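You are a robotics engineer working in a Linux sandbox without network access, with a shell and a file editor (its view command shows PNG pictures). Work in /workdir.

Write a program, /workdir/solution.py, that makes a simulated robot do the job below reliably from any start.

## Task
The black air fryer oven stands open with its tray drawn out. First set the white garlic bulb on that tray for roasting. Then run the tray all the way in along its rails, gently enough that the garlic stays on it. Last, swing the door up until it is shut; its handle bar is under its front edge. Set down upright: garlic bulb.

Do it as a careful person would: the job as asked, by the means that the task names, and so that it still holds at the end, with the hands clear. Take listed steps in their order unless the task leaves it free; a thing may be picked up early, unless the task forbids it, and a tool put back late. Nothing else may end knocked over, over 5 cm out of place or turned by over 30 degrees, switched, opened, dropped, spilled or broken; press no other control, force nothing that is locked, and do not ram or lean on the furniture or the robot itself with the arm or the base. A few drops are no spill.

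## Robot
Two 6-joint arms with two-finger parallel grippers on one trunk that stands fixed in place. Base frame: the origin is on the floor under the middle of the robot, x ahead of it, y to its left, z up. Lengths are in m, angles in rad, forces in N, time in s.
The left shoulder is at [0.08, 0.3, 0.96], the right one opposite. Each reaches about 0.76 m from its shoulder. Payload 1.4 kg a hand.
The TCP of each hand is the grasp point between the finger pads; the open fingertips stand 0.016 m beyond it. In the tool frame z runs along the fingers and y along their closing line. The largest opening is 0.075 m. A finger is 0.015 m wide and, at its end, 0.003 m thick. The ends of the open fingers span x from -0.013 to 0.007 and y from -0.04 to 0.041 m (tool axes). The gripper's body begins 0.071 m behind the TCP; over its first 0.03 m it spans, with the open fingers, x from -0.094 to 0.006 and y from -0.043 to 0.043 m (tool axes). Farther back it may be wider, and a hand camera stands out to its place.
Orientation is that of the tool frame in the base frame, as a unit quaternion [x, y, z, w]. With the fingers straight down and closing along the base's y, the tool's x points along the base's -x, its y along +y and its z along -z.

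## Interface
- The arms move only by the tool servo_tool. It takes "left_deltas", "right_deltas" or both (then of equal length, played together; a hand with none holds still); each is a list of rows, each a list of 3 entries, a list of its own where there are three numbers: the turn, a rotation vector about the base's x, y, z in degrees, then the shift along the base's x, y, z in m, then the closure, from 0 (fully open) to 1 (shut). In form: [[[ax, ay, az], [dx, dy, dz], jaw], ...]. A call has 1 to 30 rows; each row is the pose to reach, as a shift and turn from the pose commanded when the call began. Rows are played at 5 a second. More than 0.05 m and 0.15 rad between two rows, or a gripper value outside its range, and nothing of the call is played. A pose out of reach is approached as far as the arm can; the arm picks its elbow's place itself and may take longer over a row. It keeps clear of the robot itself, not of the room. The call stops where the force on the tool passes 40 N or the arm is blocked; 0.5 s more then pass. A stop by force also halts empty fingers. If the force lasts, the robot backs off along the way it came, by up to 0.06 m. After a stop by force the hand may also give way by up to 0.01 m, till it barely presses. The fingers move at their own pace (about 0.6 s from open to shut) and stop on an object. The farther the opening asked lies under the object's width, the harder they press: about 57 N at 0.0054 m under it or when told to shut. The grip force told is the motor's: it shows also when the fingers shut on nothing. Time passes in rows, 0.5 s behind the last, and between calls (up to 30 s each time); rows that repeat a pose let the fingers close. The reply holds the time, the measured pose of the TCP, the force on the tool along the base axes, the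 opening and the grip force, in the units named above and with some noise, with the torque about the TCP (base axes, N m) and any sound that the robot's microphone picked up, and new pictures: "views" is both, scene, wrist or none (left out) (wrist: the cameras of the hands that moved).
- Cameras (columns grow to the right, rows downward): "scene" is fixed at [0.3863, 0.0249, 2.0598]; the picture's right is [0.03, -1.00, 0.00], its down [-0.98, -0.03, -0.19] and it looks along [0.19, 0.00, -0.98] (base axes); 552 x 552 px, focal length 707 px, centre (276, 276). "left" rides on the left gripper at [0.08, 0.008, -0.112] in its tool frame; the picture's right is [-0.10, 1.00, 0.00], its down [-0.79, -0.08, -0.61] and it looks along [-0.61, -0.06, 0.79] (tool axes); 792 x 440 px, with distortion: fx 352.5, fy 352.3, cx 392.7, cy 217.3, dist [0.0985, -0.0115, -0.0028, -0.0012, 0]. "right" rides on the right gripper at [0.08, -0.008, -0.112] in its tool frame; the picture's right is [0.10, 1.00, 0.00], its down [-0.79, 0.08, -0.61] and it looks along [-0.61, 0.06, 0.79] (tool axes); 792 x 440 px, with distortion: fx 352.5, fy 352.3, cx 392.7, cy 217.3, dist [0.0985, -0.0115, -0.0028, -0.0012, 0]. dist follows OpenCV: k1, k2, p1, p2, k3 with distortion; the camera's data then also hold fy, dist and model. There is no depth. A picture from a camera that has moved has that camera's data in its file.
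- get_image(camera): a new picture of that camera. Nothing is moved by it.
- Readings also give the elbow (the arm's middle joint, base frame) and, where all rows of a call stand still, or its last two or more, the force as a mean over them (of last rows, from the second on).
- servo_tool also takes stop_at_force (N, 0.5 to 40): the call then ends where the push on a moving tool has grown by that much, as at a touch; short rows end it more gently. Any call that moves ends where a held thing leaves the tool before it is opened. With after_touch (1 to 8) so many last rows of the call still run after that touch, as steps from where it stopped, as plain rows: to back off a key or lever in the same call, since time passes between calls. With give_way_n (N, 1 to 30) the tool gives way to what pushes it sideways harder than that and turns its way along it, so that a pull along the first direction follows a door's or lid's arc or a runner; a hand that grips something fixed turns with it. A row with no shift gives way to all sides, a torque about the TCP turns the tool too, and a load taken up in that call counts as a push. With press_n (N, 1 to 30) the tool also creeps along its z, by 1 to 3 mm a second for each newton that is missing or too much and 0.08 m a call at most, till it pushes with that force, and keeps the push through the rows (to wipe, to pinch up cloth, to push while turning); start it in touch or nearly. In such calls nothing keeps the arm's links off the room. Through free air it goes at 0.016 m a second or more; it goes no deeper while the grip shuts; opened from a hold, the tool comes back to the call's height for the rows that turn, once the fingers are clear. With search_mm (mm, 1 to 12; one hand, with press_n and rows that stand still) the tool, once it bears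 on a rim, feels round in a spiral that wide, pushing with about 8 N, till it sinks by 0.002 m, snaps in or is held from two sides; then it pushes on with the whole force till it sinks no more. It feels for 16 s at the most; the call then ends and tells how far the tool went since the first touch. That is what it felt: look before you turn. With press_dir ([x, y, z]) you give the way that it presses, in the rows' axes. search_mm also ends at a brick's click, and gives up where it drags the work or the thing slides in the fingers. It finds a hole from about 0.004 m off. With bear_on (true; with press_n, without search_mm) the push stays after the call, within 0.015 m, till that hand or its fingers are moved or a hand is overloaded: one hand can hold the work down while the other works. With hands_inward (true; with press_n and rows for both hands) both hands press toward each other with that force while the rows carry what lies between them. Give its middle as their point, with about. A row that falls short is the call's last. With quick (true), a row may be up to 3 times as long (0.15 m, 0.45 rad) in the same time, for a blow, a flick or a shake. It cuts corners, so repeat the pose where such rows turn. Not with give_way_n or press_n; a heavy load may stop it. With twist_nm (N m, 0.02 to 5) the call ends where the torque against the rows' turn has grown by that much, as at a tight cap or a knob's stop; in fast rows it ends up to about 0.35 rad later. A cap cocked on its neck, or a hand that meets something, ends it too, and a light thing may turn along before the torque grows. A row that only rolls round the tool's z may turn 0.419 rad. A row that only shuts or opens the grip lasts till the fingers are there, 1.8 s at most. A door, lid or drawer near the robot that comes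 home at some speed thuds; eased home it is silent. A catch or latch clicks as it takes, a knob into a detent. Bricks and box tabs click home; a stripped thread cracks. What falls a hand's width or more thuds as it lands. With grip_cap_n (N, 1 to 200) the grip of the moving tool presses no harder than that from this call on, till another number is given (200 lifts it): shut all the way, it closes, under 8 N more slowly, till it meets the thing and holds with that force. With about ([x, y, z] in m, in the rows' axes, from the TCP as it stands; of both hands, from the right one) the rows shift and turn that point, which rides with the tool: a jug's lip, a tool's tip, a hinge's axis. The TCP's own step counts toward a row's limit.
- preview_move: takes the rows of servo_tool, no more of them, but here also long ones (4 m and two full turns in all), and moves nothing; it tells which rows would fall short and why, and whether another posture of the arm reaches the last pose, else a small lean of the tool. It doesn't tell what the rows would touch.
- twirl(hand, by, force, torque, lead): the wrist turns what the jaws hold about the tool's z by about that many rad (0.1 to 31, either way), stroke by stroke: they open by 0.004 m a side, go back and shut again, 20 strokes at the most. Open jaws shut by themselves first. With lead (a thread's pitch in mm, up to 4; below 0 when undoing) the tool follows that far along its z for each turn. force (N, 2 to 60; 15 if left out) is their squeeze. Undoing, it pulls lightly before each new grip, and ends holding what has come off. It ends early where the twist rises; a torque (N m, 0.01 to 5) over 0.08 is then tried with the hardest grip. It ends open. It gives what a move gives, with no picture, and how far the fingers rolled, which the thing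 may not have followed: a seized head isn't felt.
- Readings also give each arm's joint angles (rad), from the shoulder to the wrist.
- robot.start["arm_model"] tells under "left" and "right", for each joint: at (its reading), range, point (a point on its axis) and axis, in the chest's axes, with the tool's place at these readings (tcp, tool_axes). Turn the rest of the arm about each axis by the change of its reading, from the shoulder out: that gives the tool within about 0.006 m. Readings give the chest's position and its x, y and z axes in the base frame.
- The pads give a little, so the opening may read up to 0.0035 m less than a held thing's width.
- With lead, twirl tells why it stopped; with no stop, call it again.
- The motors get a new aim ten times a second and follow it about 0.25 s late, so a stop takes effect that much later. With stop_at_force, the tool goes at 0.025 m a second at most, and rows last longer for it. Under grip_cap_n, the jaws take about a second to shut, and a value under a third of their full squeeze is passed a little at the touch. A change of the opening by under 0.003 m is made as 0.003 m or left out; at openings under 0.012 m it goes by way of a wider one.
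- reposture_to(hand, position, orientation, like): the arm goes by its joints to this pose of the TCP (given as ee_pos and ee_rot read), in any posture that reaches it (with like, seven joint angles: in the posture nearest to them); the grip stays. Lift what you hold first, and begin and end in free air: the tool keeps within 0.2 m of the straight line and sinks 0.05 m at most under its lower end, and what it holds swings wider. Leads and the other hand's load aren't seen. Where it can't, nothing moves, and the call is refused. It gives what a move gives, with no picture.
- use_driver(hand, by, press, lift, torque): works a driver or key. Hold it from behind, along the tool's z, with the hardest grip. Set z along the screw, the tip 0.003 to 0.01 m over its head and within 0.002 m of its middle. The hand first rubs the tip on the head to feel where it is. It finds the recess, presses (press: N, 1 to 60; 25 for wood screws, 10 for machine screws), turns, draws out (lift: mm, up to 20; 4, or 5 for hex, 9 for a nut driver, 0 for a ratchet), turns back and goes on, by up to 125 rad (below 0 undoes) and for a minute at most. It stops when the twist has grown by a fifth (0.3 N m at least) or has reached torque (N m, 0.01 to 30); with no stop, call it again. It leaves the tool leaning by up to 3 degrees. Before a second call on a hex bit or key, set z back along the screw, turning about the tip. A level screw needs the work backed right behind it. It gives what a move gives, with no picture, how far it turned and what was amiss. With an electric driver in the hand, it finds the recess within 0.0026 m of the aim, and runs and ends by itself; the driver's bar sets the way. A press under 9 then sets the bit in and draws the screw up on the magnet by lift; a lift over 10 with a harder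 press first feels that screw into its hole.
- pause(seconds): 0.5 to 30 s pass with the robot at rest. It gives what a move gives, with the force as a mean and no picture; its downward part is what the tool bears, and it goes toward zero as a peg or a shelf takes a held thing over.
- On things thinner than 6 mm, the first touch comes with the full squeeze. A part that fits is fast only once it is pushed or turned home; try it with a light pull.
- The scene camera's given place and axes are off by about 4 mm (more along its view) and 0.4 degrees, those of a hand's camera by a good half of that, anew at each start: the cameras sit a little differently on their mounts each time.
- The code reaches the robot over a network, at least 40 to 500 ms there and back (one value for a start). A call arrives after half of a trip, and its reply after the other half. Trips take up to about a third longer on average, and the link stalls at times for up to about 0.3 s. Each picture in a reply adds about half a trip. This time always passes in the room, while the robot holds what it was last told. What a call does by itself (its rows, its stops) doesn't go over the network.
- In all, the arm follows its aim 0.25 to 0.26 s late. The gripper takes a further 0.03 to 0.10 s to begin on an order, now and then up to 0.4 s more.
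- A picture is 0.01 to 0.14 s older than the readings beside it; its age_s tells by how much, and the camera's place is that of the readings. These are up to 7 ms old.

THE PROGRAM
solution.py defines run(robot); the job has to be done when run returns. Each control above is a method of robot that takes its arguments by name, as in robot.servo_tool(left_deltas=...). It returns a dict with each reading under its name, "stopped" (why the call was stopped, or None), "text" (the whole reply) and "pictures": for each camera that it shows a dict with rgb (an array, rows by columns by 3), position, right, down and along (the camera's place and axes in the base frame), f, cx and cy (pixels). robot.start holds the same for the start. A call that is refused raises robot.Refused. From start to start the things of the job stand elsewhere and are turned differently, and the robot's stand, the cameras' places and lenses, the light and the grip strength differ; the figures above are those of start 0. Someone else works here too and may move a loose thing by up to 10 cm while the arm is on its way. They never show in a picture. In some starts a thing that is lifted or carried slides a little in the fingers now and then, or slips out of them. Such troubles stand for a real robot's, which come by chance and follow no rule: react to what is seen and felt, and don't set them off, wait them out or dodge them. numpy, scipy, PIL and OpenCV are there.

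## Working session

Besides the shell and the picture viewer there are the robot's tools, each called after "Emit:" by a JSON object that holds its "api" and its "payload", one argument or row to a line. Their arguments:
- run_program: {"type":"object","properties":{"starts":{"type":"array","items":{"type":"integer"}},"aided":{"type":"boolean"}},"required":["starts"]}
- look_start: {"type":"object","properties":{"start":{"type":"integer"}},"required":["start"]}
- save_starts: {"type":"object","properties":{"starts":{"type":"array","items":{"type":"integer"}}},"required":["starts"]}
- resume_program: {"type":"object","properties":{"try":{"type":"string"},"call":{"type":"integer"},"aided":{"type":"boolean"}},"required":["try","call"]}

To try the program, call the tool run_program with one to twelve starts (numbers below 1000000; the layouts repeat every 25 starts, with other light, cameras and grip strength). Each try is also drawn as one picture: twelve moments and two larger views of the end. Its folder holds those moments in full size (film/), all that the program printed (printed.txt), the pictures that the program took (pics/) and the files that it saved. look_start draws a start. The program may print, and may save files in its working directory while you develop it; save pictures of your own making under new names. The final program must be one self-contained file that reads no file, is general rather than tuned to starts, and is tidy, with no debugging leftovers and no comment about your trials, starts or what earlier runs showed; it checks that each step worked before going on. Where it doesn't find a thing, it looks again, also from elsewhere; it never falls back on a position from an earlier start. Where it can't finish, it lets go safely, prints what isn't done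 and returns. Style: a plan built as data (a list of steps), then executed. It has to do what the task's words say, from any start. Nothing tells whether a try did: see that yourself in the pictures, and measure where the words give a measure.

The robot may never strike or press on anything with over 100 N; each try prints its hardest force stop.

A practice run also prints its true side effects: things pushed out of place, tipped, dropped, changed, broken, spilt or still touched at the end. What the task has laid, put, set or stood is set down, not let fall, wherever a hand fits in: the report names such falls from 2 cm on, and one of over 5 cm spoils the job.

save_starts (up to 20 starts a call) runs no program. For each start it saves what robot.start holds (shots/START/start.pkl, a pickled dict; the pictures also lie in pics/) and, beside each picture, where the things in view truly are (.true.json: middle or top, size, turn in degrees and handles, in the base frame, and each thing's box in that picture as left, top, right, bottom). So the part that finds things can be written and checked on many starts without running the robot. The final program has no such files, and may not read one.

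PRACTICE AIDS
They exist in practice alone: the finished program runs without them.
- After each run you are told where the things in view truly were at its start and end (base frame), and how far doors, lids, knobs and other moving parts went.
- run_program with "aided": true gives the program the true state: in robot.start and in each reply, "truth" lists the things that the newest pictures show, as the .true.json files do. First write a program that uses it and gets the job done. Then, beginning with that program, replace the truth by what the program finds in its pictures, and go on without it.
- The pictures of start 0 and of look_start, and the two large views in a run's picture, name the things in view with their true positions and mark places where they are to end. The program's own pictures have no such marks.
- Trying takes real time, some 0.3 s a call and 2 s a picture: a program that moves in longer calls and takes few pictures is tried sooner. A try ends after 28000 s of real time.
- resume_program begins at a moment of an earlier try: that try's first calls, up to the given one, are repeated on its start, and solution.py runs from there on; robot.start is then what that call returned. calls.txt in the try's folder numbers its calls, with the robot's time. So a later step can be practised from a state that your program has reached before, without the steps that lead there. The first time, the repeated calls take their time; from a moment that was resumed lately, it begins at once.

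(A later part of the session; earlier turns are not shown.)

```bash
cd /workdir/dev; cp p4_plan.py p4_rolled.py; cp p5_steps.py p5_rolled.py; cp final_v1.py ../solution.py; md5sum ../solution.py; cat p1_base.py p4_v5.py
```

```text
941c2fc8e114b20b4b140a920bcd4ec0  ../solution.py
"""Set the garlic on the air fryer's tray, run the tray in and shut the door.

The scene camera gives the layout. The hands are read several degrees and
millimetres off, so before each fine move a hand's own camera corrects it: its
turn from the kitchen's straight edges, its place from the outline of the oven
or of the garlic.
"""
from collections import namedtuple
from copy import copy
from dataclasses import dataclass, field, replace
from itertools import cycle, product

import cv2
import numpy as np
from scipy import ndimage
from scipy.optimize import least_squares, minimize
from scipy.spatial.transform import Rotation

X, Y, Z = np.eye(3)

# Sizes of the things (m). Oven axes: from the counter under the middle of the
# hinge, x into the oven, y to the left, z up.
COUNTER_Z, COUNTER_EDGE, COUNTER_END = 0.914, -0.299, -0.56
HINGE_Z = 0.020
DOOR_OPEN = np.radians(81.8)
DOOR_LENGTH, DOOR_HALF_WIDTH = 0.254, 0.174
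DOOR_INNER, DOOR_OUTER = -0.003, 0.008
WINDOW_TOP, WINDOW_HALF_WIDTH = 0.224, 0.144
BAR_ALONG, BAR_OUT, BAR_HALF_LENGTH, BAR_RADIUS = 0.2363, 0.043, 0.0995, 0.0065
TRAY_FRONT, TRAY_DEPTH, TRAY_HALF_WIDTH, TRAY_TRAVEL = -0.148, 0.243, 0.1525, 0.17
TRAY_BOTTOM, TRAY_FLOOR, TRAY_RIM = 0.076, 0.079, 0.094
OVEN_DEPTH, OVEN_HALF_WIDTH, OVEN_HEIGHT = 0.33, 0.182, 0.39
MOUTH_DEPTH, MOUTH_HALF_WIDTH, MOUTH_TOP = 0.1, 0.15, 0.24
GARLIC_RINGS = np.array([[0.012, 0.0], [0.025, 0.013], [0.024, 0.028],
                         [0.0065, 0.044], [0.003, 0.057]])
GARLIC_WAIST = 0.021
GARLIC_TILTS = np.arange(60, 125, 16)  # degrees from upright: from lying on its belly to leaning on its stem

FULL_OPENING = 0.075
GRIP_FORCE = 20
CAMERA = np.array([0.08, 0.0, -0.112])

# The edges of a finger that its camera sees, in tool axes, y from the pad's face.
FINGER_LINES = ([[0.0037, 0.0047, 0.018], [0.0037, 0.0076, -0.002], [0.0037, 0.019, -0.032],
                 [0.0037, 0.026, -0.049], [0.0037, 0.025, -0.058]],
                [[-0.0113, 0.0, 0.01], [-0.0382, 0.0, -0.03]])


Pose = namedtuple("Pose", "position axes")
Bulb = namedtuple("Bulb", "waist axis match", defaults=(Z, 0.0))


class Trouble(Exception):
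    """A step that cannot be completed."""


def unit(v):
    return v / np.linalg.norm(v, axis=-1, keepdims=True)


def dot(a, b):
    return (a * b).sum(-1)


def turn(vector):
    return Rotation.from_rotvec(vector).as_matrix()


def turn_vector(matrix):
    return Rotation.from_matrix(matrix).as_rotvec()


def mean_pose(poses):
    positions, axes = zip(*poses)
    return Pose(np.mean(positions, 0), Rotation.from_matrix(np.array(axes)).mean().as_matrix())


def grid(*axes):
    return np.stack(np.meshgrid(*axes, indexing="ij"), -1).reshape(-1, len(axes))


def span(limit, step):
    return step * np.arange(-round(limit / step), round(limit / step) + 1)


def heading(v):
    return np.degrees(np.arctan2(v[1], v[0]))


def attitude(yaw, pitch, roll=0.0):
    """Tool axes for fingers that point along yaw and down by pitch (degrees)."""
    angles = np.stack(np.broadcast_arrays(yaw, pitch, roll), -1)
    return Rotation.from_euler("ZYX", angles, degrees=True).as_matrix() @ np.array([-Z, Y, X]).T


def tipped_axis(way, tilt):
    """The axis of a garlic that is tilted toward this heading (degrees)."""
    return attitude(way, tilt - 90)[..., 2]


def tilt_of(axis):
    return np.degrees(np.arccos(np.clip(axis[..., 2], -1, 1)))


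def waist_height(tilt):
    """How high the middle of a garlic's waist lies when it rests tilted so (degrees)."""
    radii, heights = GARLIC_RINGS.T
    return max(radii * np.sin(np.radians(tilt)) - (heights - GARLIC_WAIST) * np.cos(np.radians(tilt)))


def finger_shape(side, opening):
    """Corners of one finger, in tool axes."""
    return np.array([[x, side * (opening / 2 + t), z]
                     for z, back, thickness in ((0.016, 0.005, 0.004), (0.0, 0.018, 0.007), (-0.05, 0.052, 0.026),
                                                (-0.068, 0.052, 0.025))
                     for x in (0.005, -back) for t in (0.0, thickness)])


@dataclass
class Oven:
    origin: np.ndarray
    yaw: float = 0.0
    door: float = DOOR_OPEN
    tray_in: float = 0.0

    @property
    def axes(self):
        return turn(self.yaw * Z)

    def world(self, points):
        return self.origin + np.asarray(points, float) @ self.axes.T

    def local(self, points):
        return (np.asarray(points, float) - self.origin) @ self.axes

    def on_door(self, along, y, out, angle=None):
        """The point so far up the door from its hinge and out from its plane."""
        angle = self.door if angle is None else angle
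        s, c = np.sin(angle), np.cos(angle)
        return self.world(np.transpose([-along * s - out * c, y, HINGE_Z + along * c - out * s]))

    def on_tray(self, back, y, z):
        """The point so far behind the tray's front rim."""
        return self.world([TRAY_FRONT + self.tray_in + back, y, z])

    def floor_at(self, point):
        """The height of what lies under a point: the tray, the open door or the counter."""
        x, y, _ = self.local(point)
        if 0 < x - TRAY_FRONT - self.tray_in < TRAY_DEPTH and abs(y) < TRAY_HALF_WIDTH:
            return COUNTER_Z + TRAY_FLOOR
        if -DOOR_LENGTH < x < 0 and abs(y) < DOOR_HALF_WIDTH:
            return self.on_door(-x, y, DOOR_INNER)[2]
        return COUNTER_Z

    def resting(self, eye, seen):
        """Where on a line of sight the waist of a garlic rests."""
        points = (eye + (seen - eye) * (COUNTER_Z + GARLIC_WAIST + height - eye[2]) / (seen[2] - eye[2])
                  for height in np.linspace(TRAY_FLOOR, 0, 80))
        return next(point for point in points if point[2] - GARLIC_WAIST < self.floor_at(point) + 1e-4)


# ---------------------------------------------------------------- planning

Spot = namedtuple("Spot", "floor axis price")
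Grip = namedtuple("Grip", "holds pitches width force")
Carry = namedtuple("Carry", "merit room hand grip hold pick_axes goal put_axes")

# Where the garlic's waist may lie in the hand, at which pitches of the hand, the least opening
# that holds it, and the squeeze. Shallow holds let the camera under the hand clear the counter
# with a flatter hand, which reaches farther. The tapering top gives hold enough only for dragging.
BY_WAIST = Grip(np.array([[-0.002, 0, 0.005], [0.003, 0, 0.008], [0.006, 0, 0.011]]),
                np.r_[24:46:2.0, 46:134:4.0], 0.036, 20)
BY_TOP = Grip(np.array([[0.025, 0, 0.018], [0.029, 0, 0.021]]), np.r_[20:29:2.0], 0.008, 6)
PUT_PITCHES = np.r_[0:20:4.0, 20:46:2.0, 46:90:4.0]
# Moves are rated by the room (m) that they leave, less prices for what else is wrong with them.
AMPLE, SCANT, BARE, TIGHT, HOPELESS = 0.014, 0.006, -0.004, -0.01, -0.015


def box_distance(coordinates, low, high):
    beyond = [np.maximum(a - values, values - b) for values, a, b in zip(coordinates, low, high)]
    return np.sqrt(sum(np.maximum(part, 0) ** 2 for part in beyond)) + np.minimum(np.maximum.reduce(beyond), 0)


def standoff(axes):
    """From a grasp back to the place where the hand waits and looks."""
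    fingers = axes[..., 2]
    return -0.1 * unit(np.concatenate([fingers[..., :2], np.minimum(fingers[..., 2:], -0.6)], -1))


def merit_of(room):
    return room + 3 * np.minimum(room - SCANT, 0)


def cheapest(spots, least_price):
    spots = sorted(spots, key=lambda spot: spot.price)[:8]
    return [spot._replace(price=least_price + spot.price - spots[0].price) for spot in spots]


@dataclass
class Kitchen:
    """What has been seen, and the room that it leaves for a hand."""
    oven: Oven = None
    garlic: Bulb = None
    berries: list = field(default_factory=list)

    def clearance(self, points):
        """How far points are from the things around; floors may be passed more closely."""
        oven = self.oven
        x, y, z = np.ascontiguousarray(np.moveaxis(oven.local(points), -1, 0), np.float32)
        both_sides = (x, np.abs(y), z)
        sin, cos = float(np.sin(oven.door)), float(np.cos(oven.door))
        by_door = ((z - HINGE_Z) * cos - x * sin, np.abs(y), (HINGE_Z - z) * sin - x * cos)
        front = TRAY_FRONT + oven.tray_in
        back, side = front + TRAY_DEPTH, TRAY_HALF_WIDTH
        distances = [
            box_distance((x, z), (COUNTER_EDGE, -9), (9, 0)) + 0.006,
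            box_distance(both_sides, (front, -9, 0.03), (back, side, TRAY_FLOOR)) + 0.006,
            box_distance(both_sides, (front, -9, 0.03), (front + 0.01, side, TRAY_RIM)),
            box_distance(both_sides, (front, side - 0.01, 0.03), (back, side, TRAY_RIM)),
            box_distance(by_door, (0, -9, DOOR_INNER), (DOOR_LENGTH, DOOR_HALF_WIDTH, DOOR_OUTER + 0.008)),
            box_distance(by_door, (0, -9, 0), (DOOR_LENGTH, BAR_HALF_LENGTH + 0.01, 0.06)),
            y - COUNTER_END]
        distances += [box_distance(both_sides, corner, (OVEN_DEPTH, OVEN_HALF_WIDTH, OVEN_HEIGHT))
                      for corner in ((MOUTH_DEPTH, -9, -9), (0, MOUTH_HALF_WIDTH, -9), (0, -9, MOUTH_TOP))]
        distances += [np.sqrt((x - a) ** 2 + (y - b) ** 2 + (z - c) ** 2) - 0.024
                      for a, b, c in map(oven.local, self.berries)]
        return np.minimum.reduce(distances)

    def room(self, hand, position, axes):
        """The least of the clearance and the spare reach on the way into these grasps, up to AMPLE."""
        room = np.minimum(0.7 * hand.spare_reach(position, axes), AMPLE)
        for part in (0, 0.25, 0.5):
            open_ = room > HOPELESS
            points = ((position + part * standoff(axes))[open_][:, None]
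                      + hand_shape(FULL_OPENING) @ np.swapaxes(axes[open_], -1, -2))
            room[open_] = np.minimum(room[open_], self.clearance(points).min(-1, initial=AMPLE))
        return room

    def grasps(self, hand, waist, pitches, yaws, holds=BY_WAIST.holds[:1]):
        """Tool axes at these pitches and yaws off the arm's heading; for each hold, their room and merit."""
        pitch, yaw = grid(pitches, yaws).T
        axes = attitude(heading(waist - hand.column) + yaw, pitch)
        room = np.array([self.room(hand, waist - axes @ hold, axes) for hold in holds])
        return axes, room, merit_of(room) - 2e-5 * (np.abs(yaw) + np.abs(pitch - 42))

    def garlic_is_on_tray(self):
        return self.oven.floor_at(self.garlic.waist) > COUNTER_Z + TRAY_BOTTOM

    def garlic_stands_on_tray(self):
        return self.garlic_is_on_tray() and tilt_of(self.garlic.axis) < 20

    def tray_spots(self):
        return [Spot(self.oven.on_tray(back, y, TRAY_FLOOR), Z, 0.03 * np.hypot(back - 0.1, 0.5 * y))
                for back, y in product((0.052, 0.065, 0.08, 0.095), span(0.1, 0.05))]

    def counter_floors(self):
        """The free places on the counter beside the door, a safe way from its edge."""
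        around = 0.035 * attitude(np.arange(0, 360, 30), 0)[..., 2] + 0.035 * Z
        floors = self.oven.world(grid(COUNTER_EDGE + np.arange(0.07, 0.14, 0.02), np.arange(-0.45, -0.24, 0.02), [0]))
        return [floor for floor in floors if self.clearance(floor + around).min() > 0.02]

    def relay_spots(self, left):
        """Where the left hand, which reaches the tray best, can take over the upright garlic."""
        spots = []
        for floor in self.counter_floors():
            merit = self.grasps(left, floor + GARLIC_WAIST * Z, [34, 40], span(36, 12))[2]
            spots.append(Spot(floor, Z, -merit.reshape(2, -1).max(1).mean() - 0.03 * self.oven.local(floor)[0]))
        return cheapest(spots, 0.008)

    def nearer_spots(self, right):
        """Where a garlic that stands too far off to be lifted may be dragged to."""
        floors = self.garlic.waist - GARLIC_WAIST * Z - 0.05 * attitude(span(60, 15), 0)[..., 2]
        merits = [self.grasps(right, floor + GARLIC_WAIST * Z, [30, 34, 38], span(24, 8))[2].max() for floor in floors]
        return cheapest([Spot(floor, Z, -merit) for floor, merit in zip(floors, merits)], 0.005)

    def righting_spots(self, right):
        """Where and how a tipped garlic has to lie for the right hand to reach over it and turn it upright."""
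        spots = []
        for floor, side in product(self.counter_floors(), (-1, 1)):
            yaws = side * np.array([104, 110, 116])
            merit = self.grasps(right, floor + GARLIC_WAIST * Z, [110, 118, 126], yaws)[2]
            axis = tipped_axis(heading(floor - right.column) + yaws[1], tilt_of(self.garlic.axis))
            spots.append(Spot(floor, axis, -np.maximum(merit, -0.02).mean()))
        return cheapest(spots, 0.02)

    def best_carry(self, hand, spots, grip):
        """The grasp and the spot that leave the most room, and the garlic most nearly as it is wanted there."""
        best, holds = Carry(-np.inf, -np.inf, *[None] * 6), grip.holds
        pick_axes, pick_room, pick_merit = self.grasps(hand, self.garlic.waist, grip.pitches, span(128, 8), holds)
        held = self.garlic.axis @ pick_axes
        swing = np.linalg.norm(turn_vector(pick_axes @ hand.axes.T), axis=1)
        pick_merit -= 0.006 * held[:, 1] ** 2 + 0.008 * np.clip(swing, 0.1, 0.4) + holds[:, 2:]
        pick_merit[pick_room <= HOPELESS] = -np.inf
        picks = np.flatnonzero(pick_room.max(0) > HOPELESS)
        for floor, axis, price in spots if len(picks) else ():
            yaws = span(45, 9) if axis is Z else span(96, 8)
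            put_axes, put_room, put_merit = self.grasps(hand, floor + GARLIC_WAIST * Z, PUT_PITCHES, yaws, holds)
            lies = np.einsum("jab,ib->ija", put_axes, held[picks])
            lean = np.abs(tilt_of(lies) - tilt_of(axis))
            astray = np.degrees(np.arccos(np.clip(lies @ axis, -1, 1)))
            wrong = 2e-4 * (astray + lean) + 0.004 * np.maximum(lean - 18, 0) + price
            merit = pick_merit[:, picks, None] + put_merit[:, None] - wrong
            hold, pick, put = np.unravel_index(merit.argmax(), merit.shape)
            if merit.max() > best.merit:
                goal = Bulb(floor + waist_height(tilt_of(lies[pick, put])) * Z, lies[pick, put])
                best = Carry(merit.max(), min(pick_room[hold, picks[pick]], put_room[hold, put]),
                             hand, grip, holds[hold], pick_axes[picks[pick]], goal, put_axes[put])
        return best

    def next_carry(self, hands, left, right):
        """Onto the tray if that can be done well at once; else a step toward it, on the counter."""
        def best(spots, grip=BY_WAIST):
            return max((self.best_carry(hand, spots, grip) for hand in hands), key=lambda carry: carry.merit)

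        relays = self.relay_spots(left)
        if tilt_of(self.garlic.axis) > 30:
            carries = [best(relays), best(self.righting_spots(right))]
        else:
            carries = [best(self.tray_spots())]
            if all(np.linalg.norm((spot.floor - self.garlic.waist)[:2]) > 0.02 for spot in relays[:2]):
                carries.append(best(relays))
            if max(carry.room for carry in carries) < 0.004:
                carries.append(best(self.nearer_spots(right), BY_TOP))
        return max(carries, key=lambda carry: carry.merit)

    def lookouts(self, hand, spread):
        """How well the hand's camera can see the garlic from two sides so far apart (degrees), and the two poses."""
        waist = self.garlic.waist
        back, yaw = grid([0, 0.02, 0.04, 0.08, 0.12], span(80, 8)).T
        axes = attitude(heading(waist - hand.column) + yaw, np.maximum(45 - 250 * back, 35))
        positions = waist + 0.06 * Z - (0.11 + back)[:, None] * unit(axes[..., 2] * [1, 1, 0])
        shape = positions[:, None] + hand_shape(FULL_OPENING) @ np.swapaxes(axes, -1, -2)
        sight_lines = np.linspace(waist, positions + axes @ CAMERA, 12)[3:]
        usable = np.flatnonzero((hand.spare_reach(positions, axes) > 0.01) & (self.clearance(shape).min(1) > 0.02)
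                                & (self.clearance(sight_lines).min(0) > 0.015))
        price = 6000 * back ** 2
        pairs = [(-abs(yaw[b] - yaw[a] - spread) - abs(yaw[a] + yaw[b]) / 80 - price[a] - price[b], a, b)
                 for a, b in product(usable, usable) if yaw[a] <= yaw[b]]
        merit, *pair = max(pairs, default=[-np.inf])
        return merit, [Pose(positions[i], axes[i]) for i in pair]

    def way(self, hand, start, goal, margin, held=None):
        """Poses from start to goal, lifted as far as the things on the way need."""
        positions = np.linspace(start.position, goal.position, 13)
        axes = posture_axes(np.linspace(hand.posture(*start)[1], hand.posture(*goal)[1], len(positions)))
        shape = hand_shape(hand.opening)
        if held is not None:
            shape = np.concatenate([shape, held + 0.025 * unit(grid(*[[-1, 0.01, 1]] * 3))])
        shape = shape @ np.swapaxes(axes, -1, -2)
        rises = np.arange(0, 0.13, 0.005)
        gaps = np.array([self.clearance((positions + rise * Z)[:, None] + shape).min(1) for rise in rises])
        rise = rises[(np.minimum(gaps, margin) - 0.01 * rises[:, None]).argmax(0)]
        heights = positions[:, 2] + rise
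        needed = ndimage.maximum_filter(np.where(rise > 0, heights, 0), 5)
        positions[:, 2] = np.maximum(heights, needed)
        return list(map(Pose, positions, axes))
```

```bash
cd /workdir/dev; cat p5_v8.py
```

```text
# ---------------------------------------------------------------- the job

SURE_OUTLINE, GOOD_OUTLINE, GOOD_EDGES = 0.45, 0.31, 0.4
BAR_WIDTH, STEM_WIDTH = 0.009, 0.003  # the least openings at which the fingers hold the handle bar and the garlic
FINGERTIP = 0.016 * Z

# The door's swing: its angle, the hand's yaw and pitch (degrees), and how far the
# command leads the soft wrist to bear the door's weight (m). First the hand turns
# with the bar; then it lets the bar pivot in a light grip and comes level.
DOOR_LIFT = [(79, 0, 26, 0.04), (73, 0, 32, 0.045), (65, 0, 39, 0.045), (57, 0, 46, 0.045), (52, 0, 50, 0.045)]
DOOR_CLOSE = [(54, 0, 35, 0.025), (54, 0, 20, 0.025), (54, -3, 8, 0.03), (46, -6, 6, 0.05), (38, -9, 4, 0.045),
              (30, -12, 2, 0.035), (22, -15, 0, 0.025), (14, -15, 0, 0.015), (6, -15, 0, 0.005), (2, -15, 0, 0)]
DOOR_LOWER = [(14, -15, 0, 0.01), (30, -12, 2, 0.02), (46, -6, 6, 0.025), (58, 0, 15, 0.025), (70, 0, 22, 0.02),
              (82, 0, 25, 0)]


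def require(condition, complaint):
    if not condition:
        raise Trouble(complaint)


def require_sight(hand, condition, complaint):
    """A hand that does not see what it expects may be wrong about itself."""
    if not condition:
        hand.forget()
        raise Trouble(complaint)


class Job:
    def __init__(self, robot):
        self.robot = robot  #dbg
        self.hands = self.left, self.right = Hand(robot, "left"), Hand(robot, "right")
        self.kitchen = Kitchen()
        self.maybe_tipped = self.maybe_fallen = False
        self.spreads = cycle((104, 88, 64))

    @property
    def oven(self):
        return self.kitchen.oven

    # ---- moving and looking

    def rest(self, hand):
        goal = Pose(np.array([0.33, 0.93 * hand.column[1], 1.03]), attitude(0, 45))
        if np.linalg.norm(hand.position - goal.position) > 0.04:
            hand.go(*(self.kitchen.way(hand, hand.pose, goal, 0.02)[1:] if self.oven else [goal]), speed=0.2)

    def clear_hands(self):
        for hand in self.hands:
            self.rest(hand)

    def travel(self, hand, goal):
        self.rest(self.left if hand is self.right else self.right)
        note('lag', hand.name, mm(hand.lag))  #dbg
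        if np.linalg.norm(hand.lag) > 0.015:
            hand.settle()
        require(hand.go(*self.kitchen.way(hand, hand.pose, goal, 0.03)[1:], speed=0.2), "the hand's way is blocked")

    def overviews(self):
        """Pictures of the counter, each with its way to find the oven: the scene camera's, then each hand's."""
        self.clear_hands()
        self.right.play([self.right.aim], views="scene")
        view = View(self.right.reply["pictures"]["scene"])
        for hand in self.hands:
            hand.hide_in(view)
        yield view, find_oven_from_above
        for hand in (self.right, self.left):
            hand.go((np.array([0.46, 0.55 * hand.column[1], 1.15]), attitude(0, 95)))
            hand.look()
            view = hand.level(self.oven or Oven(X))
            self.rest(hand)
            yield view, find_oven_from_front

    def survey(self):
        """Find the things. Gives the picture that shows the garlic."""
        for view, find_oven in self.overviews():
            self.kitchen.oven = self.oven or find_oven(view)
            garlic = self.oven and find_garlic(view, self.oven)
            overlay(view, 'survey', door_plan_edges(self.oven) if self.oven else (), garlic); note('survey', self.oven and (mm(self.oven.origin), np.degrees(self.oven.yaw).round(1)), garlic and mm(garlic.waist), garlic and garlic.match, true_of(self.robot, 'garlic'))  #dbg
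            if garlic and garlic.match > SURE_OUTLINE:
                self.kitchen.garlic, self.kitchen.berries = garlic, find_berries(view)
                return view
        raise Trouble(f"the {'garlic' if self.oven else 'oven'} is nowhere in sight")

    def view_garlic(self, hand):
        """A picture of the garlic, with the hand's turn corrected: roughly by where
        the garlic shows in it, then finely by the straight lines around it."""
        seen, guess = fit_garlic(hand.look(), self.kitchen.garlic, 0.05), copy(hand)
        note('rough', mm(seen.waist - self.kitchen.garlic.waist), seen.match)  #dbg
        if seen.match > GOOD_OUTLINE:
            guess.place(seen.waist, self.kitchen.garlic.waist, 0.1)
        return hand.level(self.oven, guess.view())

    def inspect(self):
        """Find the garlic, and see from above and from two sides how it lies."""
        views, spread = [self.survey()], next(self.spreads)
        _, poses, hand = max(((*self.kitchen.lookouts(hand, spread), hand) for hand in self.hands),
                             key=lambda lookout: lookout[0])
        require(poses, "no hand can get a look at the garlic")
        for pose in poses:
            self.travel(hand, pose)
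            views.append(self.view_garlic(hand))
        lie = fit_lie(views, self.kitchen.garlic.waist, 0.028)
        keep(views, self.kitchen.garlic.waist); [overlay(v, f'lie{i}', (), fit_garlic(v, lie._replace(waist=self.kitchen.garlic.waist), 0.028)) for i, v in enumerate(views)]; note('inspect', hand.name, [int(ypr(p.axes)[0]) for p in poses], tilt_of(lie.axis), heading(lie.axis), lie.match, true_of(self.robot, 'garlic'))  #dbg
        require_sight(hand, lie.match > GOOD_OUTLINE, "the garlic is not where it was")
        waist = self.oven.resting(views[0].eye, lie.waist)
        self.kitchen.garlic = Bulb(waist + (waist_height(tilt_of(lie.axis)) - GARLIC_WAIST) * Z, lie.axis)

    def sight_garlic(self, hand, view, reach):
        """Correct where the hand is taken to be by the garlic's outline, if that fits best within reach.

        The wider the reach, the likelier a chance match, so the better the outline has to fit.
        """
        garlic = self.kitchen.garlic
        seen = best_fit(fit_garlic(view, garlic, search) for search in (reach, 0.05))
        overlay(view, 'pick', (), seen); note('pick', hand.name, 'miss', mm(seen.waist - garlic.waist), seen.match, ypr(hand.axes), true_of(self.robot, 'garlic'))  #dbg
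        require_sight(hand, seen.match > 0.2 + 4 * reach and np.linalg.norm(seen.waist - garlic.waist) < reach + 0.008,
                      "the garlic is not where it was")
        hand.place(seen.waist, garlic.waist, 0.03)
        note('state', np.degrees(hand.errors[:9]).round(1), mm(hand.errors[9:]))  #dbg

    def sight_oven(self, hand, edges_of, reach):
        """Correct where the hand is taken to be by some of the oven's edges."""
        hand.look()
        view = hand.level(self.oven)
        edges = edges_of(self.oven, view.eye)
        shift, match = align_edges(view, edges, (reach,) * 3, reach / 8)
        view.move(np.eye(3), view.eye, -shift); overlay(view, 'sight', edges); note('sight', 'shift', mm(shift), match)  #dbg
        require_sight(hand, match > GOOD_EDGES, "the oven's edges are not where they should be")
        middle = np.mean([edge[:2] for edge in edges], (0, 1))
        hand.place(middle + shift, middle, 0.005)
        note('state', np.degrees(hand.errors[:9]).round(1), mm(hand.errors[9:]))  #dbg

    # ---- the garlic

    def approach(self):
        """Plan the next carry and go to its start; plan it anew once the hand's errors are known.

        A tight grasp is taken only when no better one turns up.
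        """
        for least_room in (BARE, BARE, BARE, TIGHT):
            carry = self.kitchen.next_carry(self.hands, *self.hands)
            hand, planned = carry.hand, carry.pick_axes
            require(carry.room > HOPELESS, "the garlic is out of reach")
            note('carry', hand.name, carry.room, carry.merit, ypr(planned), mm(carry.hold), mm(self.oven.local(carry.goal.waist)), ypr(carry.put_axes), tilt_of(carry.goal.axis))  #dbg
            position = self.kitchen.garlic.waist - planned @ carry.hold + standoff(planned)
            self.travel(hand, Pose(position, planned @ turn(0.15 * Y) if carry.grip is BY_TOP else planned))
            self.sight_garlic(hand, self.view_garlic(hand), 0.028)
            carry = self.kitchen.next_carry([hand], *self.hands)
            if carry.room > least_room and np.linalg.norm(turn_vector(carry.pick_axes @ planned.T)) < 0.2:
                note('carry!', hand.name, carry.room, carry.merit, ypr(carry.pick_axes), mm(carry.hold), mm(self.oven.local(carry.goal.waist)), ypr(carry.put_axes), tilt_of(carry.goal.axis))  #dbg
                return carry
        raise Trouble("no way to take the garlic was found")

    def pick(self, carry):
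        """Close in on the garlic by sight and grip it. Gives the garlic's waist in tool axes."""
        hand, axes, waist = carry.hand, carry.pick_axes, self.kitchen.garlic.waist
        grasp = waist - axes @ carry.hold
        hand.ease(grasp + 0.45 * standoff(axes), axes, 0.009)
        self.sight_garlic(hand, hand.look(), 0.01)
        hand.ease(grasp, axes)
        note('grasp', mm((waist - hand.position) @ hand.axes))  #dbg
        hand.grip(0, carry.grip.force, rows=1)
        held = (waist - hand.position) @ hand.axes * [1, 0, 1]
        note('gripped', mm(held), hand.opening)  #dbg
        require_sight(hand, hand.holds(carry.grip.width) and hand.opening < 0.06, "the fingers missed the garlic")
        require(np.linalg.norm(held - carry.hold) < 0.011, "the fingers have no good hold of the garlic")
        return held

    def lower(self, hand, position):
        """Lower the hand toward a position, and on till the garlic in it stands firm."""
        hand.nudge(position + 0.012 * Z - hand.position, speed=0.04)
        heights = [hand.position[2]]
        for _ in range(14):
            require(hand.holds(STEM_WIDTH), "the garlic slipped from the fingers")
            hand.nudge(-0.0035 * Z)
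            heights.append(hand.position[2])
            note('down', mm(hand.position - position), mm(hand.lag), hand.opening)  #dbg
            if len(heights) > 2 and heights[-3] - heights[-1] < 0.0018 and hand.lag[2] < -0.006:
                break
        hand.nudge(hand.lag * [0, 0, -0.6])

    def set_down(self, carry, held):
        """Carry the garlic to its goal; take it back if it slides in the fingers or the way is barred twice."""
        hand, start, gripped = carry.hand, carry.hand.pose, carry.hand.opening
        end = goal = Pose(carry.goal.waist - carry.put_axes @ held, carry.put_axes)
        here = Pose(start.position + 0.025 * Z, start.axes)
        for stops in range(4):
            above = Pose(end.position + 0.025 * Z, end.axes)
            arrived = hand.go(here, *self.kitchen.way(hand, here, above, 0.028, held), above, speed=0.12)
            require(hand.holds(STEM_WIDTH), "the garlic slipped from the fingers")
            if arrived:
                break
            here, end = hand.pose, goal if stops == 0 and hand.holds(carry.grip.width) else start
        self.lower(hand, end.position)
        require(hand.holds(gripped - 0.005), "the garlic slid in the fingers")
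        require(end is goal, "the garlic did not get to its place")

    def move_garlic(self):
        """One carry: onto the tray, or to where it can be taken better.

        A garlic that stands on the tray is taken again only if it fell there and the hand has room.
        """
        kitchen = self.kitchen
        if self.maybe_tipped:
            self.inspect()
        else:
            self.survey()
        self.maybe_tipped = True
        if kitchen.garlic_stands_on_tray():
            if not self.maybe_fallen or kitchen.best_carry(self.left, kitchen.tray_spots(), BY_WAIST).room < 0:
                return
        carry = self.approach()
        hand = carry.hand
        try:
            held = self.pick(carry)
            if carry.grip is BY_TOP:
                hand.nudge(carry.goal.waist - kitchen.garlic.waist, speed=0.03)
                note('dragged', mm(hand.position + hand.axes @ held - carry.goal.waist), hand.opening, ypr(hand.axes))  #dbg
            else:
                self.maybe_fallen = True
                self.set_down(carry, held)
                self.maybe_fallen = False
        finally:
            if hand.closure:
                hand.grip(FULL_OPENING)
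            hand.go((hand.position + 0.7 * standoff(hand.axes), hand.axes), speed=0.08)
        kitchen.garlic, self.maybe_tipped = carry.goal, carry.grip is BY_TOP or tilt_of(carry.goal.axis) > 12

    def garlic_on_tray(self):
        if self.kitchen.garlic_is_on_tray():
            self.maybe_tipped = True
            self.inspect()
        return self.kitchen.garlic_stands_on_tray()

    # ---- the tray

    def run_tray_in(self):
        """Push the tray by its front rim with the fingertips, slowly, till it stops."""
        hand, oven, y, inward = self.left, self.oven, 0.06, self.oven.axes @ X

        def tip_at(x, z, yaw, pitch):
            axes = attitude(yaw, pitch, -90)
            return Pose(oven.world([x, y, z]) - axes @ FINGERTIP, axes)

        def tip_x():
            return oven.local(hand.position + hand.axes @ FINGERTIP)[0]

        self.travel(hand, Pose(oven.world([-0.333, 0, 0.106]), attitude(-10, 30)))
        self.sight_oven(hand, front_edges, 0.03)
        hand.grip(0.008, rows=1)
        try:
            hand.go(tip_at(-0.285, 0.105, -10, 22), tip_at(TRAY_FRONT - 0.037, 0.094, -10, 22))
            if oven.tray_in == 0:
                self.sight_oven(hand, tray_front_edges, 0.008)
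            hand.ease(*tip_at(TRAY_FRONT - 0.012, 0.085, -10, 22), 0.002)
            hand.go(tip_at(TRAY_FRONT + TRAY_TRAVEL - 0.012, 0.085, -12, 12), speed=0.05)
            stalls = 0
            for _ in range(20):
                before = tip_x()
                hand.nudge(0.003 * inward)
                stalls = stalls + 1 if tip_x() - before < 0.001 else 0
                note('push', tip_x(), mm(hand.lag))  #dbg
                if stalls >= 2 and hand.lag @ inward > 0.008:
                    break
            oven.tray_in = min(tip_x() - TRAY_FRONT, TRAY_TRAVEL)
        finally:
            hand.go(tip_at(min(tip_x(), -0.085), 0.105, -10, 15), tip_at(-0.3, 0.105, -10, 15))
            hand.grip(FULL_OPENING, rows=1)
        require(stalls >= 2 and oven.tray_in > TRAY_TRAVEL - 0.014, "the tray did not reach its stop")
        oven.tray_in = TRAY_TRAVEL

    def garlic_inside(self):
        """Whether the garlic has gone in with the tray and stands on it, seen from up to three places."""
        hand, oven = self.left, self.oven
        places = [oven.on_tray(back, y, TRAY_FLOOR + GARLIC_WAIST) for back, y in grid([0.06, 0.16], span(0.12, 0.04))]
        for yaw in (0, -15, 15):
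            self.travel(hand, Pose(oven.on_tray(0.06, 0, 0.17) - 0.28 * attitude(yaw, 0)[:, 2], attitude(yaw, 38)))
            hand.look()
            view = hand.level(oven)
            seen = best_fit(fit_garlic(view, Bulb(place), 0.025) for place in places)
            overlay(view, 'inside', (), seen); note('inside', mm(seen.waist - self.kitchen.garlic.waist - 0.17 * X), seen.match, true_of(self.robot, 'garlic'), true_of(self.robot, 'tray'))  #dbg
            if seen.match > GOOD_OUTLINE:
                return True
        return False

    # ---- the door

    def take_bar(self, y):
        """Slide the lower finger along the counter under the handle bar, and grip. Gives the bar in tool axes."""
        hand, oven = self.left, self.oven
        axes, opening, inward = attitude(0, 25, -90), 0.021, oven.axes @ X
        lower_tip = FINGERTIP - np.sign(axes[2, 1]) * (opening / 2 + 0.003) * Y
        hand.grip(opening, rows=1)
        hand.ease(oven.world([-0.268, y, 0.006]) - axes @ lower_tip, axes)
        hand.nudge(-0.014 * Z, speed=0.03)
        bar, short = oven.on_door(BAR_ALONG, y, BAR_OUT), np.inf
        for _ in range(6):
            before, short = short, (bar - hand.position - hand.axes @ lower_tip) @ inward + 0.004
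            note('in', mm(oven.local(hand.position + hand.axes @ lower_tip)), mm(hand.lag))  #dbg
            if short < (0.004 if before - short < 0.0012 else 0.0015) or hand.lag @ inward > 0.005:
                break
            hand.nudge((short - 0.004 if short > 0.012 else min(short, 0.003)) * inward, speed=0.03)
        hand.nudge(0.008 * inward + (0.016 - hand.lag[2]) * Z, speed=0.03)
        note('in', mm(oven.local(hand.position + hand.axes @ lower_tip)), mm(hand.lag))  #dbg
        for force in (15, 60):
            hand.grip(0, force, rows=1)
        depth = (bar - hand.position) @ inward / (hand.axes[:, 2] @ inward)
        note('bar', mm(depth), hand.opening, mm(oven.local(hand.position)))  #dbg
        require(hand.holds(BAR_WIDTH) and hand.opening < 0.017 and depth < 0.011, "the fingers missed the handle bar")
        return depth * Z

    def shut_door(self):
        """Swing the door up by its bar and press it home. If it won't go, let it down again gently."""
        hand, oven, y, inward = self.left, self.oven, -0.005, self.oven.axes @ X

        def swing(rows):
            poses = []
            for angle, yaw, pitch, lead in rows:
                position = oven.on_door(BAR_ALONG, y, BAR_OUT, np.radians(angle)) - attitude(yaw, pitch, -90) @ bar
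                up = 0.45 * Z - 0.55 * attitude(yaw, pitch)[:, 0]
                poses.append((position + lead * up, attitude(yaw, pitch - 131 * lead, -90)))
            done = hand.go(*poses, speed=0.07)
            note('swing', done, door_angle(), hand.opening, mm(hand.lag))  #dbg
            return done and hand.holds(BAR_WIDTH)

        def door_angle():
            x, _, z = oven.local(hand.position + hand.axes @ bar)
            return np.degrees(np.arctan2(-x, z - HINGE_Z) - np.arctan2(BAR_OUT, BAR_ALONG))

        self.travel(hand, Pose(oven.world([-0.3, y, 0.07]), attitude(0, 25, -90)))
        self.sight_oven(hand, front_edges, 0.012)
        try:
            bar = self.take_bar(y)
            raised = swing(DOOR_LIFT) and door_angle() < 62
            hand.grip(0, 10, rows=1)
            if not (raised and swing(DOOR_CLOSE) and door_angle() < 8):
                if hand.holds(BAR_WIDTH):
                    swing([row for row in DOOR_LOWER if row[0] >= min(door_angle(), 82)])
                raise Trouble("the door did not swing shut")
            presses = 11
            while presses and hand.lag @ inward < 0.012:
                hand.nudge(0.003 * inward)
                note('push', door_angle(), mm(hand.lag))  #dbg
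                presses = min(presses - 1, 2) if "click" in hand.reply["text"] else presses - 1
        finally:
            hand.grip(FULL_OPENING if hand.position[2] > COUNTER_Z + 0.1 else 0.03)
            hand.nudge(-0.07 * hand.axes[:, 2])
            hand.grip(FULL_OPENING, rows=1)

    def door_is_shut(self):
        """Whether the handle bar, let go of, is where a shut door has it."""
        self.left.look()
        view, shut = self.left.level(self.oven), replace(self.oven, door=0.0)
        shift, match = align_edges(view, handle_edges(shut, view.eye), (0.02,) * 3, 0.0025)
        note('door', mm(shift), match, true_of(self.robot, 'door'))  #dbg
        if match > GOOD_EDGES and np.linalg.norm(shift) < 0.012:
            self.kitchen.oven = shut
        return self.oven is shut

    def hands_are_clear(self):
        return all(self.kitchen.clearance(hand.position + hand_shape(hand.opening) @ hand.axes.T).min() > 0.02
                   for hand in self.hands)


Step = namedtuple("Step", "goal action check tries")
PLAN = [Step("set the garlic upright on the tray", Job.move_garlic, Job.garlic_on_tray, 24),
        Step("run the tray all the way in", Job.run_tray_in, Job.garlic_inside, 2),
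        Step("swing the door shut", Job.shut_door, Job.door_is_shut, 3),
        Step("take the hands clear", Job.clear_hands, Job.hands_are_clear, 2)]


def carry_out(robot, job, step):
    """Do a step, again if need be, till its check says that it has worked."""
    for _ in range(step.tries):
        try:
            step.action(job)
            if step.check(job):
                return True
        except (Trouble, robot.Refused, ValueError, IndexError, cv2.error) as trouble:
            print(f"Trying to {step.goal}: {trouble}.")
            note('TROUBLE', trouble)  #dbg
    return False


def run(robot):
    job = Job(robot)
    for index, step in enumerate(PLAN):
        if not carry_out(robot, job, step):
            carry_out(robot, job, PLAN[-1])
            print("Not done:", "; ".join(step.goal for step in PLAN[index:-1] or [step]))
            return
    print("Done.")
```

```bash
cd /workdir/dev; cat p3_hand.py
```

```text
# ---------------------------------------------------------------- hands

def block(low, high, count):
    return grid(*[np.linspace(*limits, n) for *limits, n in zip(low, high, count)])


def hand_shape(opening):
    """Points on the fingers, the gripper's body, the camera and the wrist, in tool axes."""
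    fingers = np.concatenate([finger_shape(side, opening).reshape(4, 4, 3) for side in (-1, 1)], 1)
    return np.concatenate([fingers.reshape(-1, 3), (fingers[1] + fingers[2]) / 2,
                           block((-0.094, -0.043, -0.1), (0.006, 0.043, -0.071), (3, 4, 2)),
                           block((0.03, 0, -0.115), (0.06, 0, -0.115), (2, 1, 1)),
                           block((0.08, -0.02, -0.126), (0.106, 0.02, -0.108), (2, 3, 2)),
                           block((-0.085, -0.04, -0.26), (0.0, 0.04, -0.13), (2, 3, 5))])


def posture_axes(angles):
    """The tool's axes at the arm's angles that Hand.posture gives."""
    way, forearm, bend, swing, roll = np.moveaxis(angles, -1, 0)
    wrist = Rotation.from_euler("YZX", np.stack([forearm + bend, swing, roll], -1), degrees=True).as_matrix()
    return turn(np.radians(way)[..., None] * Z) @ wrist @ attitude(0, 0)


class Hand:
    """One arm, moved in the scene camera's frame with the errors of its readings taken out.

    The errors are those of the six joints, and a further turn and shift of the tool.
    A Kalman filter learns them from what the hand's camera sees.
    """
    WRIST = np.array([-0.044, 0.0, -0.166])
    WRIST_LINK = 0.074
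    LIMITS = np.array([[-140, -180, -69, -72, -114], [140, 180, 98, 72, 114]])
    DOUBTS = np.r_[np.radians([1.5, 4, 4.5, 5, 2.5, 3, 0.3, 0.3, 0.3]), 0.01, 0.01, 0.003]
    TURN_DRIFT = np.radians(np.repeat([0, 0.4, 0], [6, 3, 3]))
    SHIFT_DRIFT = np.repeat([0, 0.003], [9, 3])

    def __init__(self, robot, name):
        self.robot, self.name, self.reply = robot, name, robot.start
        self.aim = self.home = self.reading
        self.closure = 0.0
        joints = np.array(robot.start["arm_model"][name]["point"]) + robot.start["chest position"]
        self.column = np.r_[joints[0, :2], joints[1, 2]]
        self.shoulder_out = np.linalg.norm(joints[1] - self.column)
        self.length = np.linalg.norm(joints[3] - joints[1]) + np.linalg.norm(joints[4] - joints[3])
        view = View(robot.start["pictures"][name])
        view.move(self.aim.axes.T, self.aim.position, -self.aim.position)
        self.mount = -align_edges(view, finger_edges(self.opening), (0.007, 0.007, 0.009), 0.001)[0]
        self.forget()

    @property
    def reading(self):
        return Pose(np.array(self.reply[f"{self.name}_ee_pos"]),
                    Rotation.from_quat(self.reply[f"{self.name}_ee_rot"]).as_matrix())

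    @property
    def pose(self):
        position, axes = self.reading
        twist = self.errors @ self.levers(position, axes, position)
        return Pose(position + twist[3:], turn(twist[:3]) @ axes)

    @property
    def position(self):
        return self.pose.position

    @property
    def axes(self):
        return self.pose.axes

    @property
    def lag(self):
        return self.aim.position - self.reading.position

    @property
    def opening(self):
        return self.reply[f"{self.name}_gripper_width"]

    def holds(self, least_width):
        return self.opening > least_width and self.reply[f"{self.name}_grip_force"] > 3

    # ---- the arm's geometry

    def as_read(self, position, axes):
        read = Pose(position, axes)
        for _ in range(2):
            twist = self.errors @ self.levers(*read, read.position)
            read = Pose(position - twist[..., 3:], turn(-twist[..., :3]) @ axes)
        return read

    def posture(self, position, axes):
        """How much farther the arm could stretch at these commands, and its angles in degrees:
        its heading, the forearm's pitch, and the wrist's bend, swing and roll."""
        wrist = position + axes @ self.WRIST - self.column
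        outward = unit(wrist * [1, 1, 0])
        side, fingers = np.cross(Z, outward), axes[..., 2]
        link = unit(fingers - side * dot(side, fingers)[..., None])
        under = np.cross(side, link)
        arm = wrist - self.WRIST_LINK * link - self.shoulder_out * outward
        stretch = np.linalg.norm(arm, axis=-1)
        forearm = np.arccos(np.minimum(stretch / self.length, 1)) - np.arcsin(arm[..., 2] / stretch)
        angles = [np.arctan2(outward[..., 1], outward[..., 0]), forearm,
                  np.arctan2(-link[..., 2], dot(link, outward)) - forearm, np.arcsin(dot(side, fingers)),
                  np.arctan2(-dot(axes[..., 1], under), dot(axes[..., 0], under))]
        return self.length - stretch, np.degrees(np.stack(angles, -1))

    def levers(self, position, axes, point):
        """For each error, how it turns the tool at these commands and shifts a point that rides with it."""
        way, forearm, bend, _, _ = np.moveaxis(self.posture(position, axes)[1], -1, 0)
        link, wrist = attitude(way, forearm + bend), position + axes @ self.WRIST
        side, bend_at = link[..., 1], wrist - self.WRIST_LINK * link[..., 2]
        elbow = bend_at - self.length / 2 * attitude(way, forearm)[..., 2]
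        hinges = [(Z, self.column), (side, self.column), (side, elbow), (side, bend_at),
                  (link[..., 0], wrist), (axes[..., 2], wrist), (X, position), (Y, position), (Z, position)]
        levers = np.zeros((*np.shape(way), 12, 6))
        levers[..., 9:, 3:] = np.eye(3)
        for index, (axis, place) in enumerate(hinges):
            levers[..., index, :3], levers[..., index, 3:] = axis, np.cross(axis, point - place)
        return levers

    def spare_reach(self, position, axes):
        """How much farther the arm could stretch at these poses; far below zero where the wrist can't bend so."""
        spare, angles = self.posture(*self.as_read(position, axes))
        return np.where(((self.LIMITS[0] < angles) & (angles < self.LIMITS[1])).all(-1), spare, -1.0)

    def within_reach(self, aim, least_spare=0.004):
        position, axes = aim
        for _ in range(6):
            spare, angles = self.posture(position, axes)
            axes = posture_axes((angles + np.clip(angles, *self.LIMITS)) / 2)
            position = position - max(least_spare - spare, 0) * unit((position - self.column) * [1, 1, 0])
        return Pose(position, axes)

    # ---- moving

    def play(self, aims, **options):
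        """Command these poses, one a row. True if the arm got through them."""
        aims = self.path(map(self.within_reach, aims), 0.24, 0.72)
        for first in range(0, len(aims), 30):
            part = aims[first:first + 30]
            rows = [[np.degrees(turn_vector(aim.axes @ self.aim.axes.T)).tolist(),
                     (aim.position - self.aim.position).tolist(), self.closure] for aim in part]
            self.reply = self.robot.servo_tool(**{f"{self.name}_deltas": rows}, **options)
            self.aim = part[-1]
            if self.reply["stopped"] or "out of reach" in self.reply["text"]:
                self.settle()
                return False
        return True

    def settle(self):
        """Where the command is in doubt: let the arm come to rest, and count on from there."""
        self.reply = self.robot.pause(seconds=2.5)
        note('SETTLE', mm(self.lag))  #dbg
        self.aim = self.reading

    def path(self, goals, speed, turn_speed=0.6):
        """Commands, five a second, that lead through these goals."""
        aims, start = [], self.aim
        for goal in goals:
            shift, twist = goal.position - start.position, turn_vector(goal.axes @ start.axes.T)
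            unfold = np.radians(self.posture(*goal)[1][1] - self.posture(*start)[1][1])
            seconds = max(np.linalg.norm(shift) / speed, max(np.linalg.norm(twist), 1.5 * abs(unfold)) / turn_speed)
            rows = int(np.ceil(max(5 * seconds, 1)))
            aims += [Pose(start.position + part * shift, turn(part * twist) @ start.axes)
                     for part in np.arange(1, rows + 1) / rows]
            start = goal
        return aims

    def go(self, *poses, speed=0.15):
        """Move through poses in straight lines.

        Lest the arm swing, it keeps short of its full stretch, and start, corners and stop are rounded off.
        """
        aims = self.path([self.as_read(*pose) for pose in poses], speed)
        aims = self.path([self.within_reach(aim, 0.02) for aim in aims], 1.5 * speed)
        aims = [self.aim] * 2 + aims + aims[-1:] * 2
        return self.play(map(mean_pose, zip(aims, aims[1:], aims[2:])))

    def nudge(self, shift, twist=np.zeros(3), speed=0.05):
        """Move on from the commanded pose, keeping the lead that overcomes the joints' friction."""
        goal = Pose(self.aim.position + shift, turn(twist) @ self.aim.axes)
        return self.play(self.path([goal], speed))

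    def ease(self, position, axes, within=0.003):
        """Bring the tool itself, which trails its command, to a pose close by.

        It closes in from one side, since the joints stick when they have to turn back.
        """
        for _ in range(4):
            shift, twist = position - self.position, turn_vector(axes @ self.axes.T)
            distance = np.linalg.norm(shift)
            if distance < within or np.linalg.norm(self.lag) > 0.02:
                break
            if distance > 0.015:
                self.nudge(shift * (1 - 0.007 / distance), twist)
            else:
                self.nudge(shift, twist * (np.linalg.norm(twist) > 0.06))

    def grip(self, opening, force=GRIP_FORCE, rows=3):
        """Move the fingers, evenly over some rows."""
        for closure in np.linspace(self.closure, 1 - opening / FULL_OPENING, rows + 1)[1:]:
            self.closure = float(closure)
            self.play([self.aim], grip_cap_n=force)

    # ---- seeing

    def hide_in(self, view):
        """Leave the whole arm out of the scene picture's fits."""
        shape = self.position + hand_shape(self.opening) @ self.axes.T
        for part in (shape[:40], shape[40:64], shape[64:78], shape[78:]):
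            view.hide(part, 4)
        wrist = self.position + self.axes @ self.WRIST
        view.hide(np.concatenate([end + block([-0.04] * 3, [0.04] * 3, [2] * 3)
                                  for end in (wrist, self.reply[f"{self.name}_elbow"])]), 4)

    def look(self):
        """A picture that agrees with the one before it: the readings don't show when the hand still swings."""
        views = []
        while len(views) < 2 or (len(views) < 7 and not views[-1].agrees_with(views[-2])):
            self.play([self.aim], views="wrist")
            views.append(self.view())
        if len(views) > 2: note('SWINGS', len(views))  #dbg
        return views[-1]

    def view(self):
        """The picture just taken by the hand's camera, placed as well as is now known."""
        position, axes = self.reading
        view = View(self.reply["pictures"][self.name])
        view.move(np.eye(3), position, axes @ self.mount)
        for part in (finger_shape(-1, self.opening), finger_shape(1, self.opening),
                     block((-0.09, -0.05, -0.1), (0.006, 0.05, -0.062), (2, 2, 2))):
            view.hide(position + part @ axes.T, 5)
        view.move(self.axes @ axes.T, position, self.position - position)
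        return view

    def correct(self, levers, miss, noise, drift=0.0):
        """One step of the filter: what these levers make of the errors is off by miss."""
        doubts = self.doubts + np.eye(12) * drift ** 2
        gain = doubts @ levers @ np.linalg.inv(levers.T @ doubts @ levers + noise)
        self.errors, self.doubts = self.errors + gain @ miss, doubts - gain @ levers.T @ doubts

    def forget(self):
        """Go back to what is known before any look: the fingertips are near their readings, but not their turn."""
        self.errors, self.doubts = np.zeros(12), np.diag(self.DOUBTS ** 2)
        levers = self.levers(*self.home, self.home.position)[:, 3:] * (self.SHIFT_DRIFT == 0)[:, None]
        self.correct(levers, np.zeros(3), 0.004 ** 2 * np.eye(3))

    def place(self, seen, expected, depth_doubt):
        """Take in that what the camera seems to see at one place is at another."""
        position, axes = self.reading
        depth = depth_doubt * (seen - position - axes @ CAMERA)
        self.correct(self.levers(position, axes, seen)[:, 3:], expected - seen,
                     0.001 ** 2 * np.eye(3) + np.outer(depth, depth), self.SHIFT_DRIFT)

    def level(self, oven, guess=None):
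        """Correct the hand's turn by the straight lines in the picture just taken, which is then given."""
        view, levers = guess or self.view(), self.levers(*self.reading, self.position)[:, :3]
        doubt = max(np.sqrt(np.diag(levers.T @ self.doubts @ levers).max()), np.radians(2))
        miss = turn_vector(turn(room_tilt(view, oven, doubt)) @ view.axes @ self.view().axes.T)
        note('level', self.name, 'doubt', np.degrees(doubt), 'miss', np.degrees(miss).round(1))  #dbg
        self.correct(levers, miss, np.radians(0.3) ** 2 * np.eye(3), self.TURN_DRIFT)
        return self.view()
```

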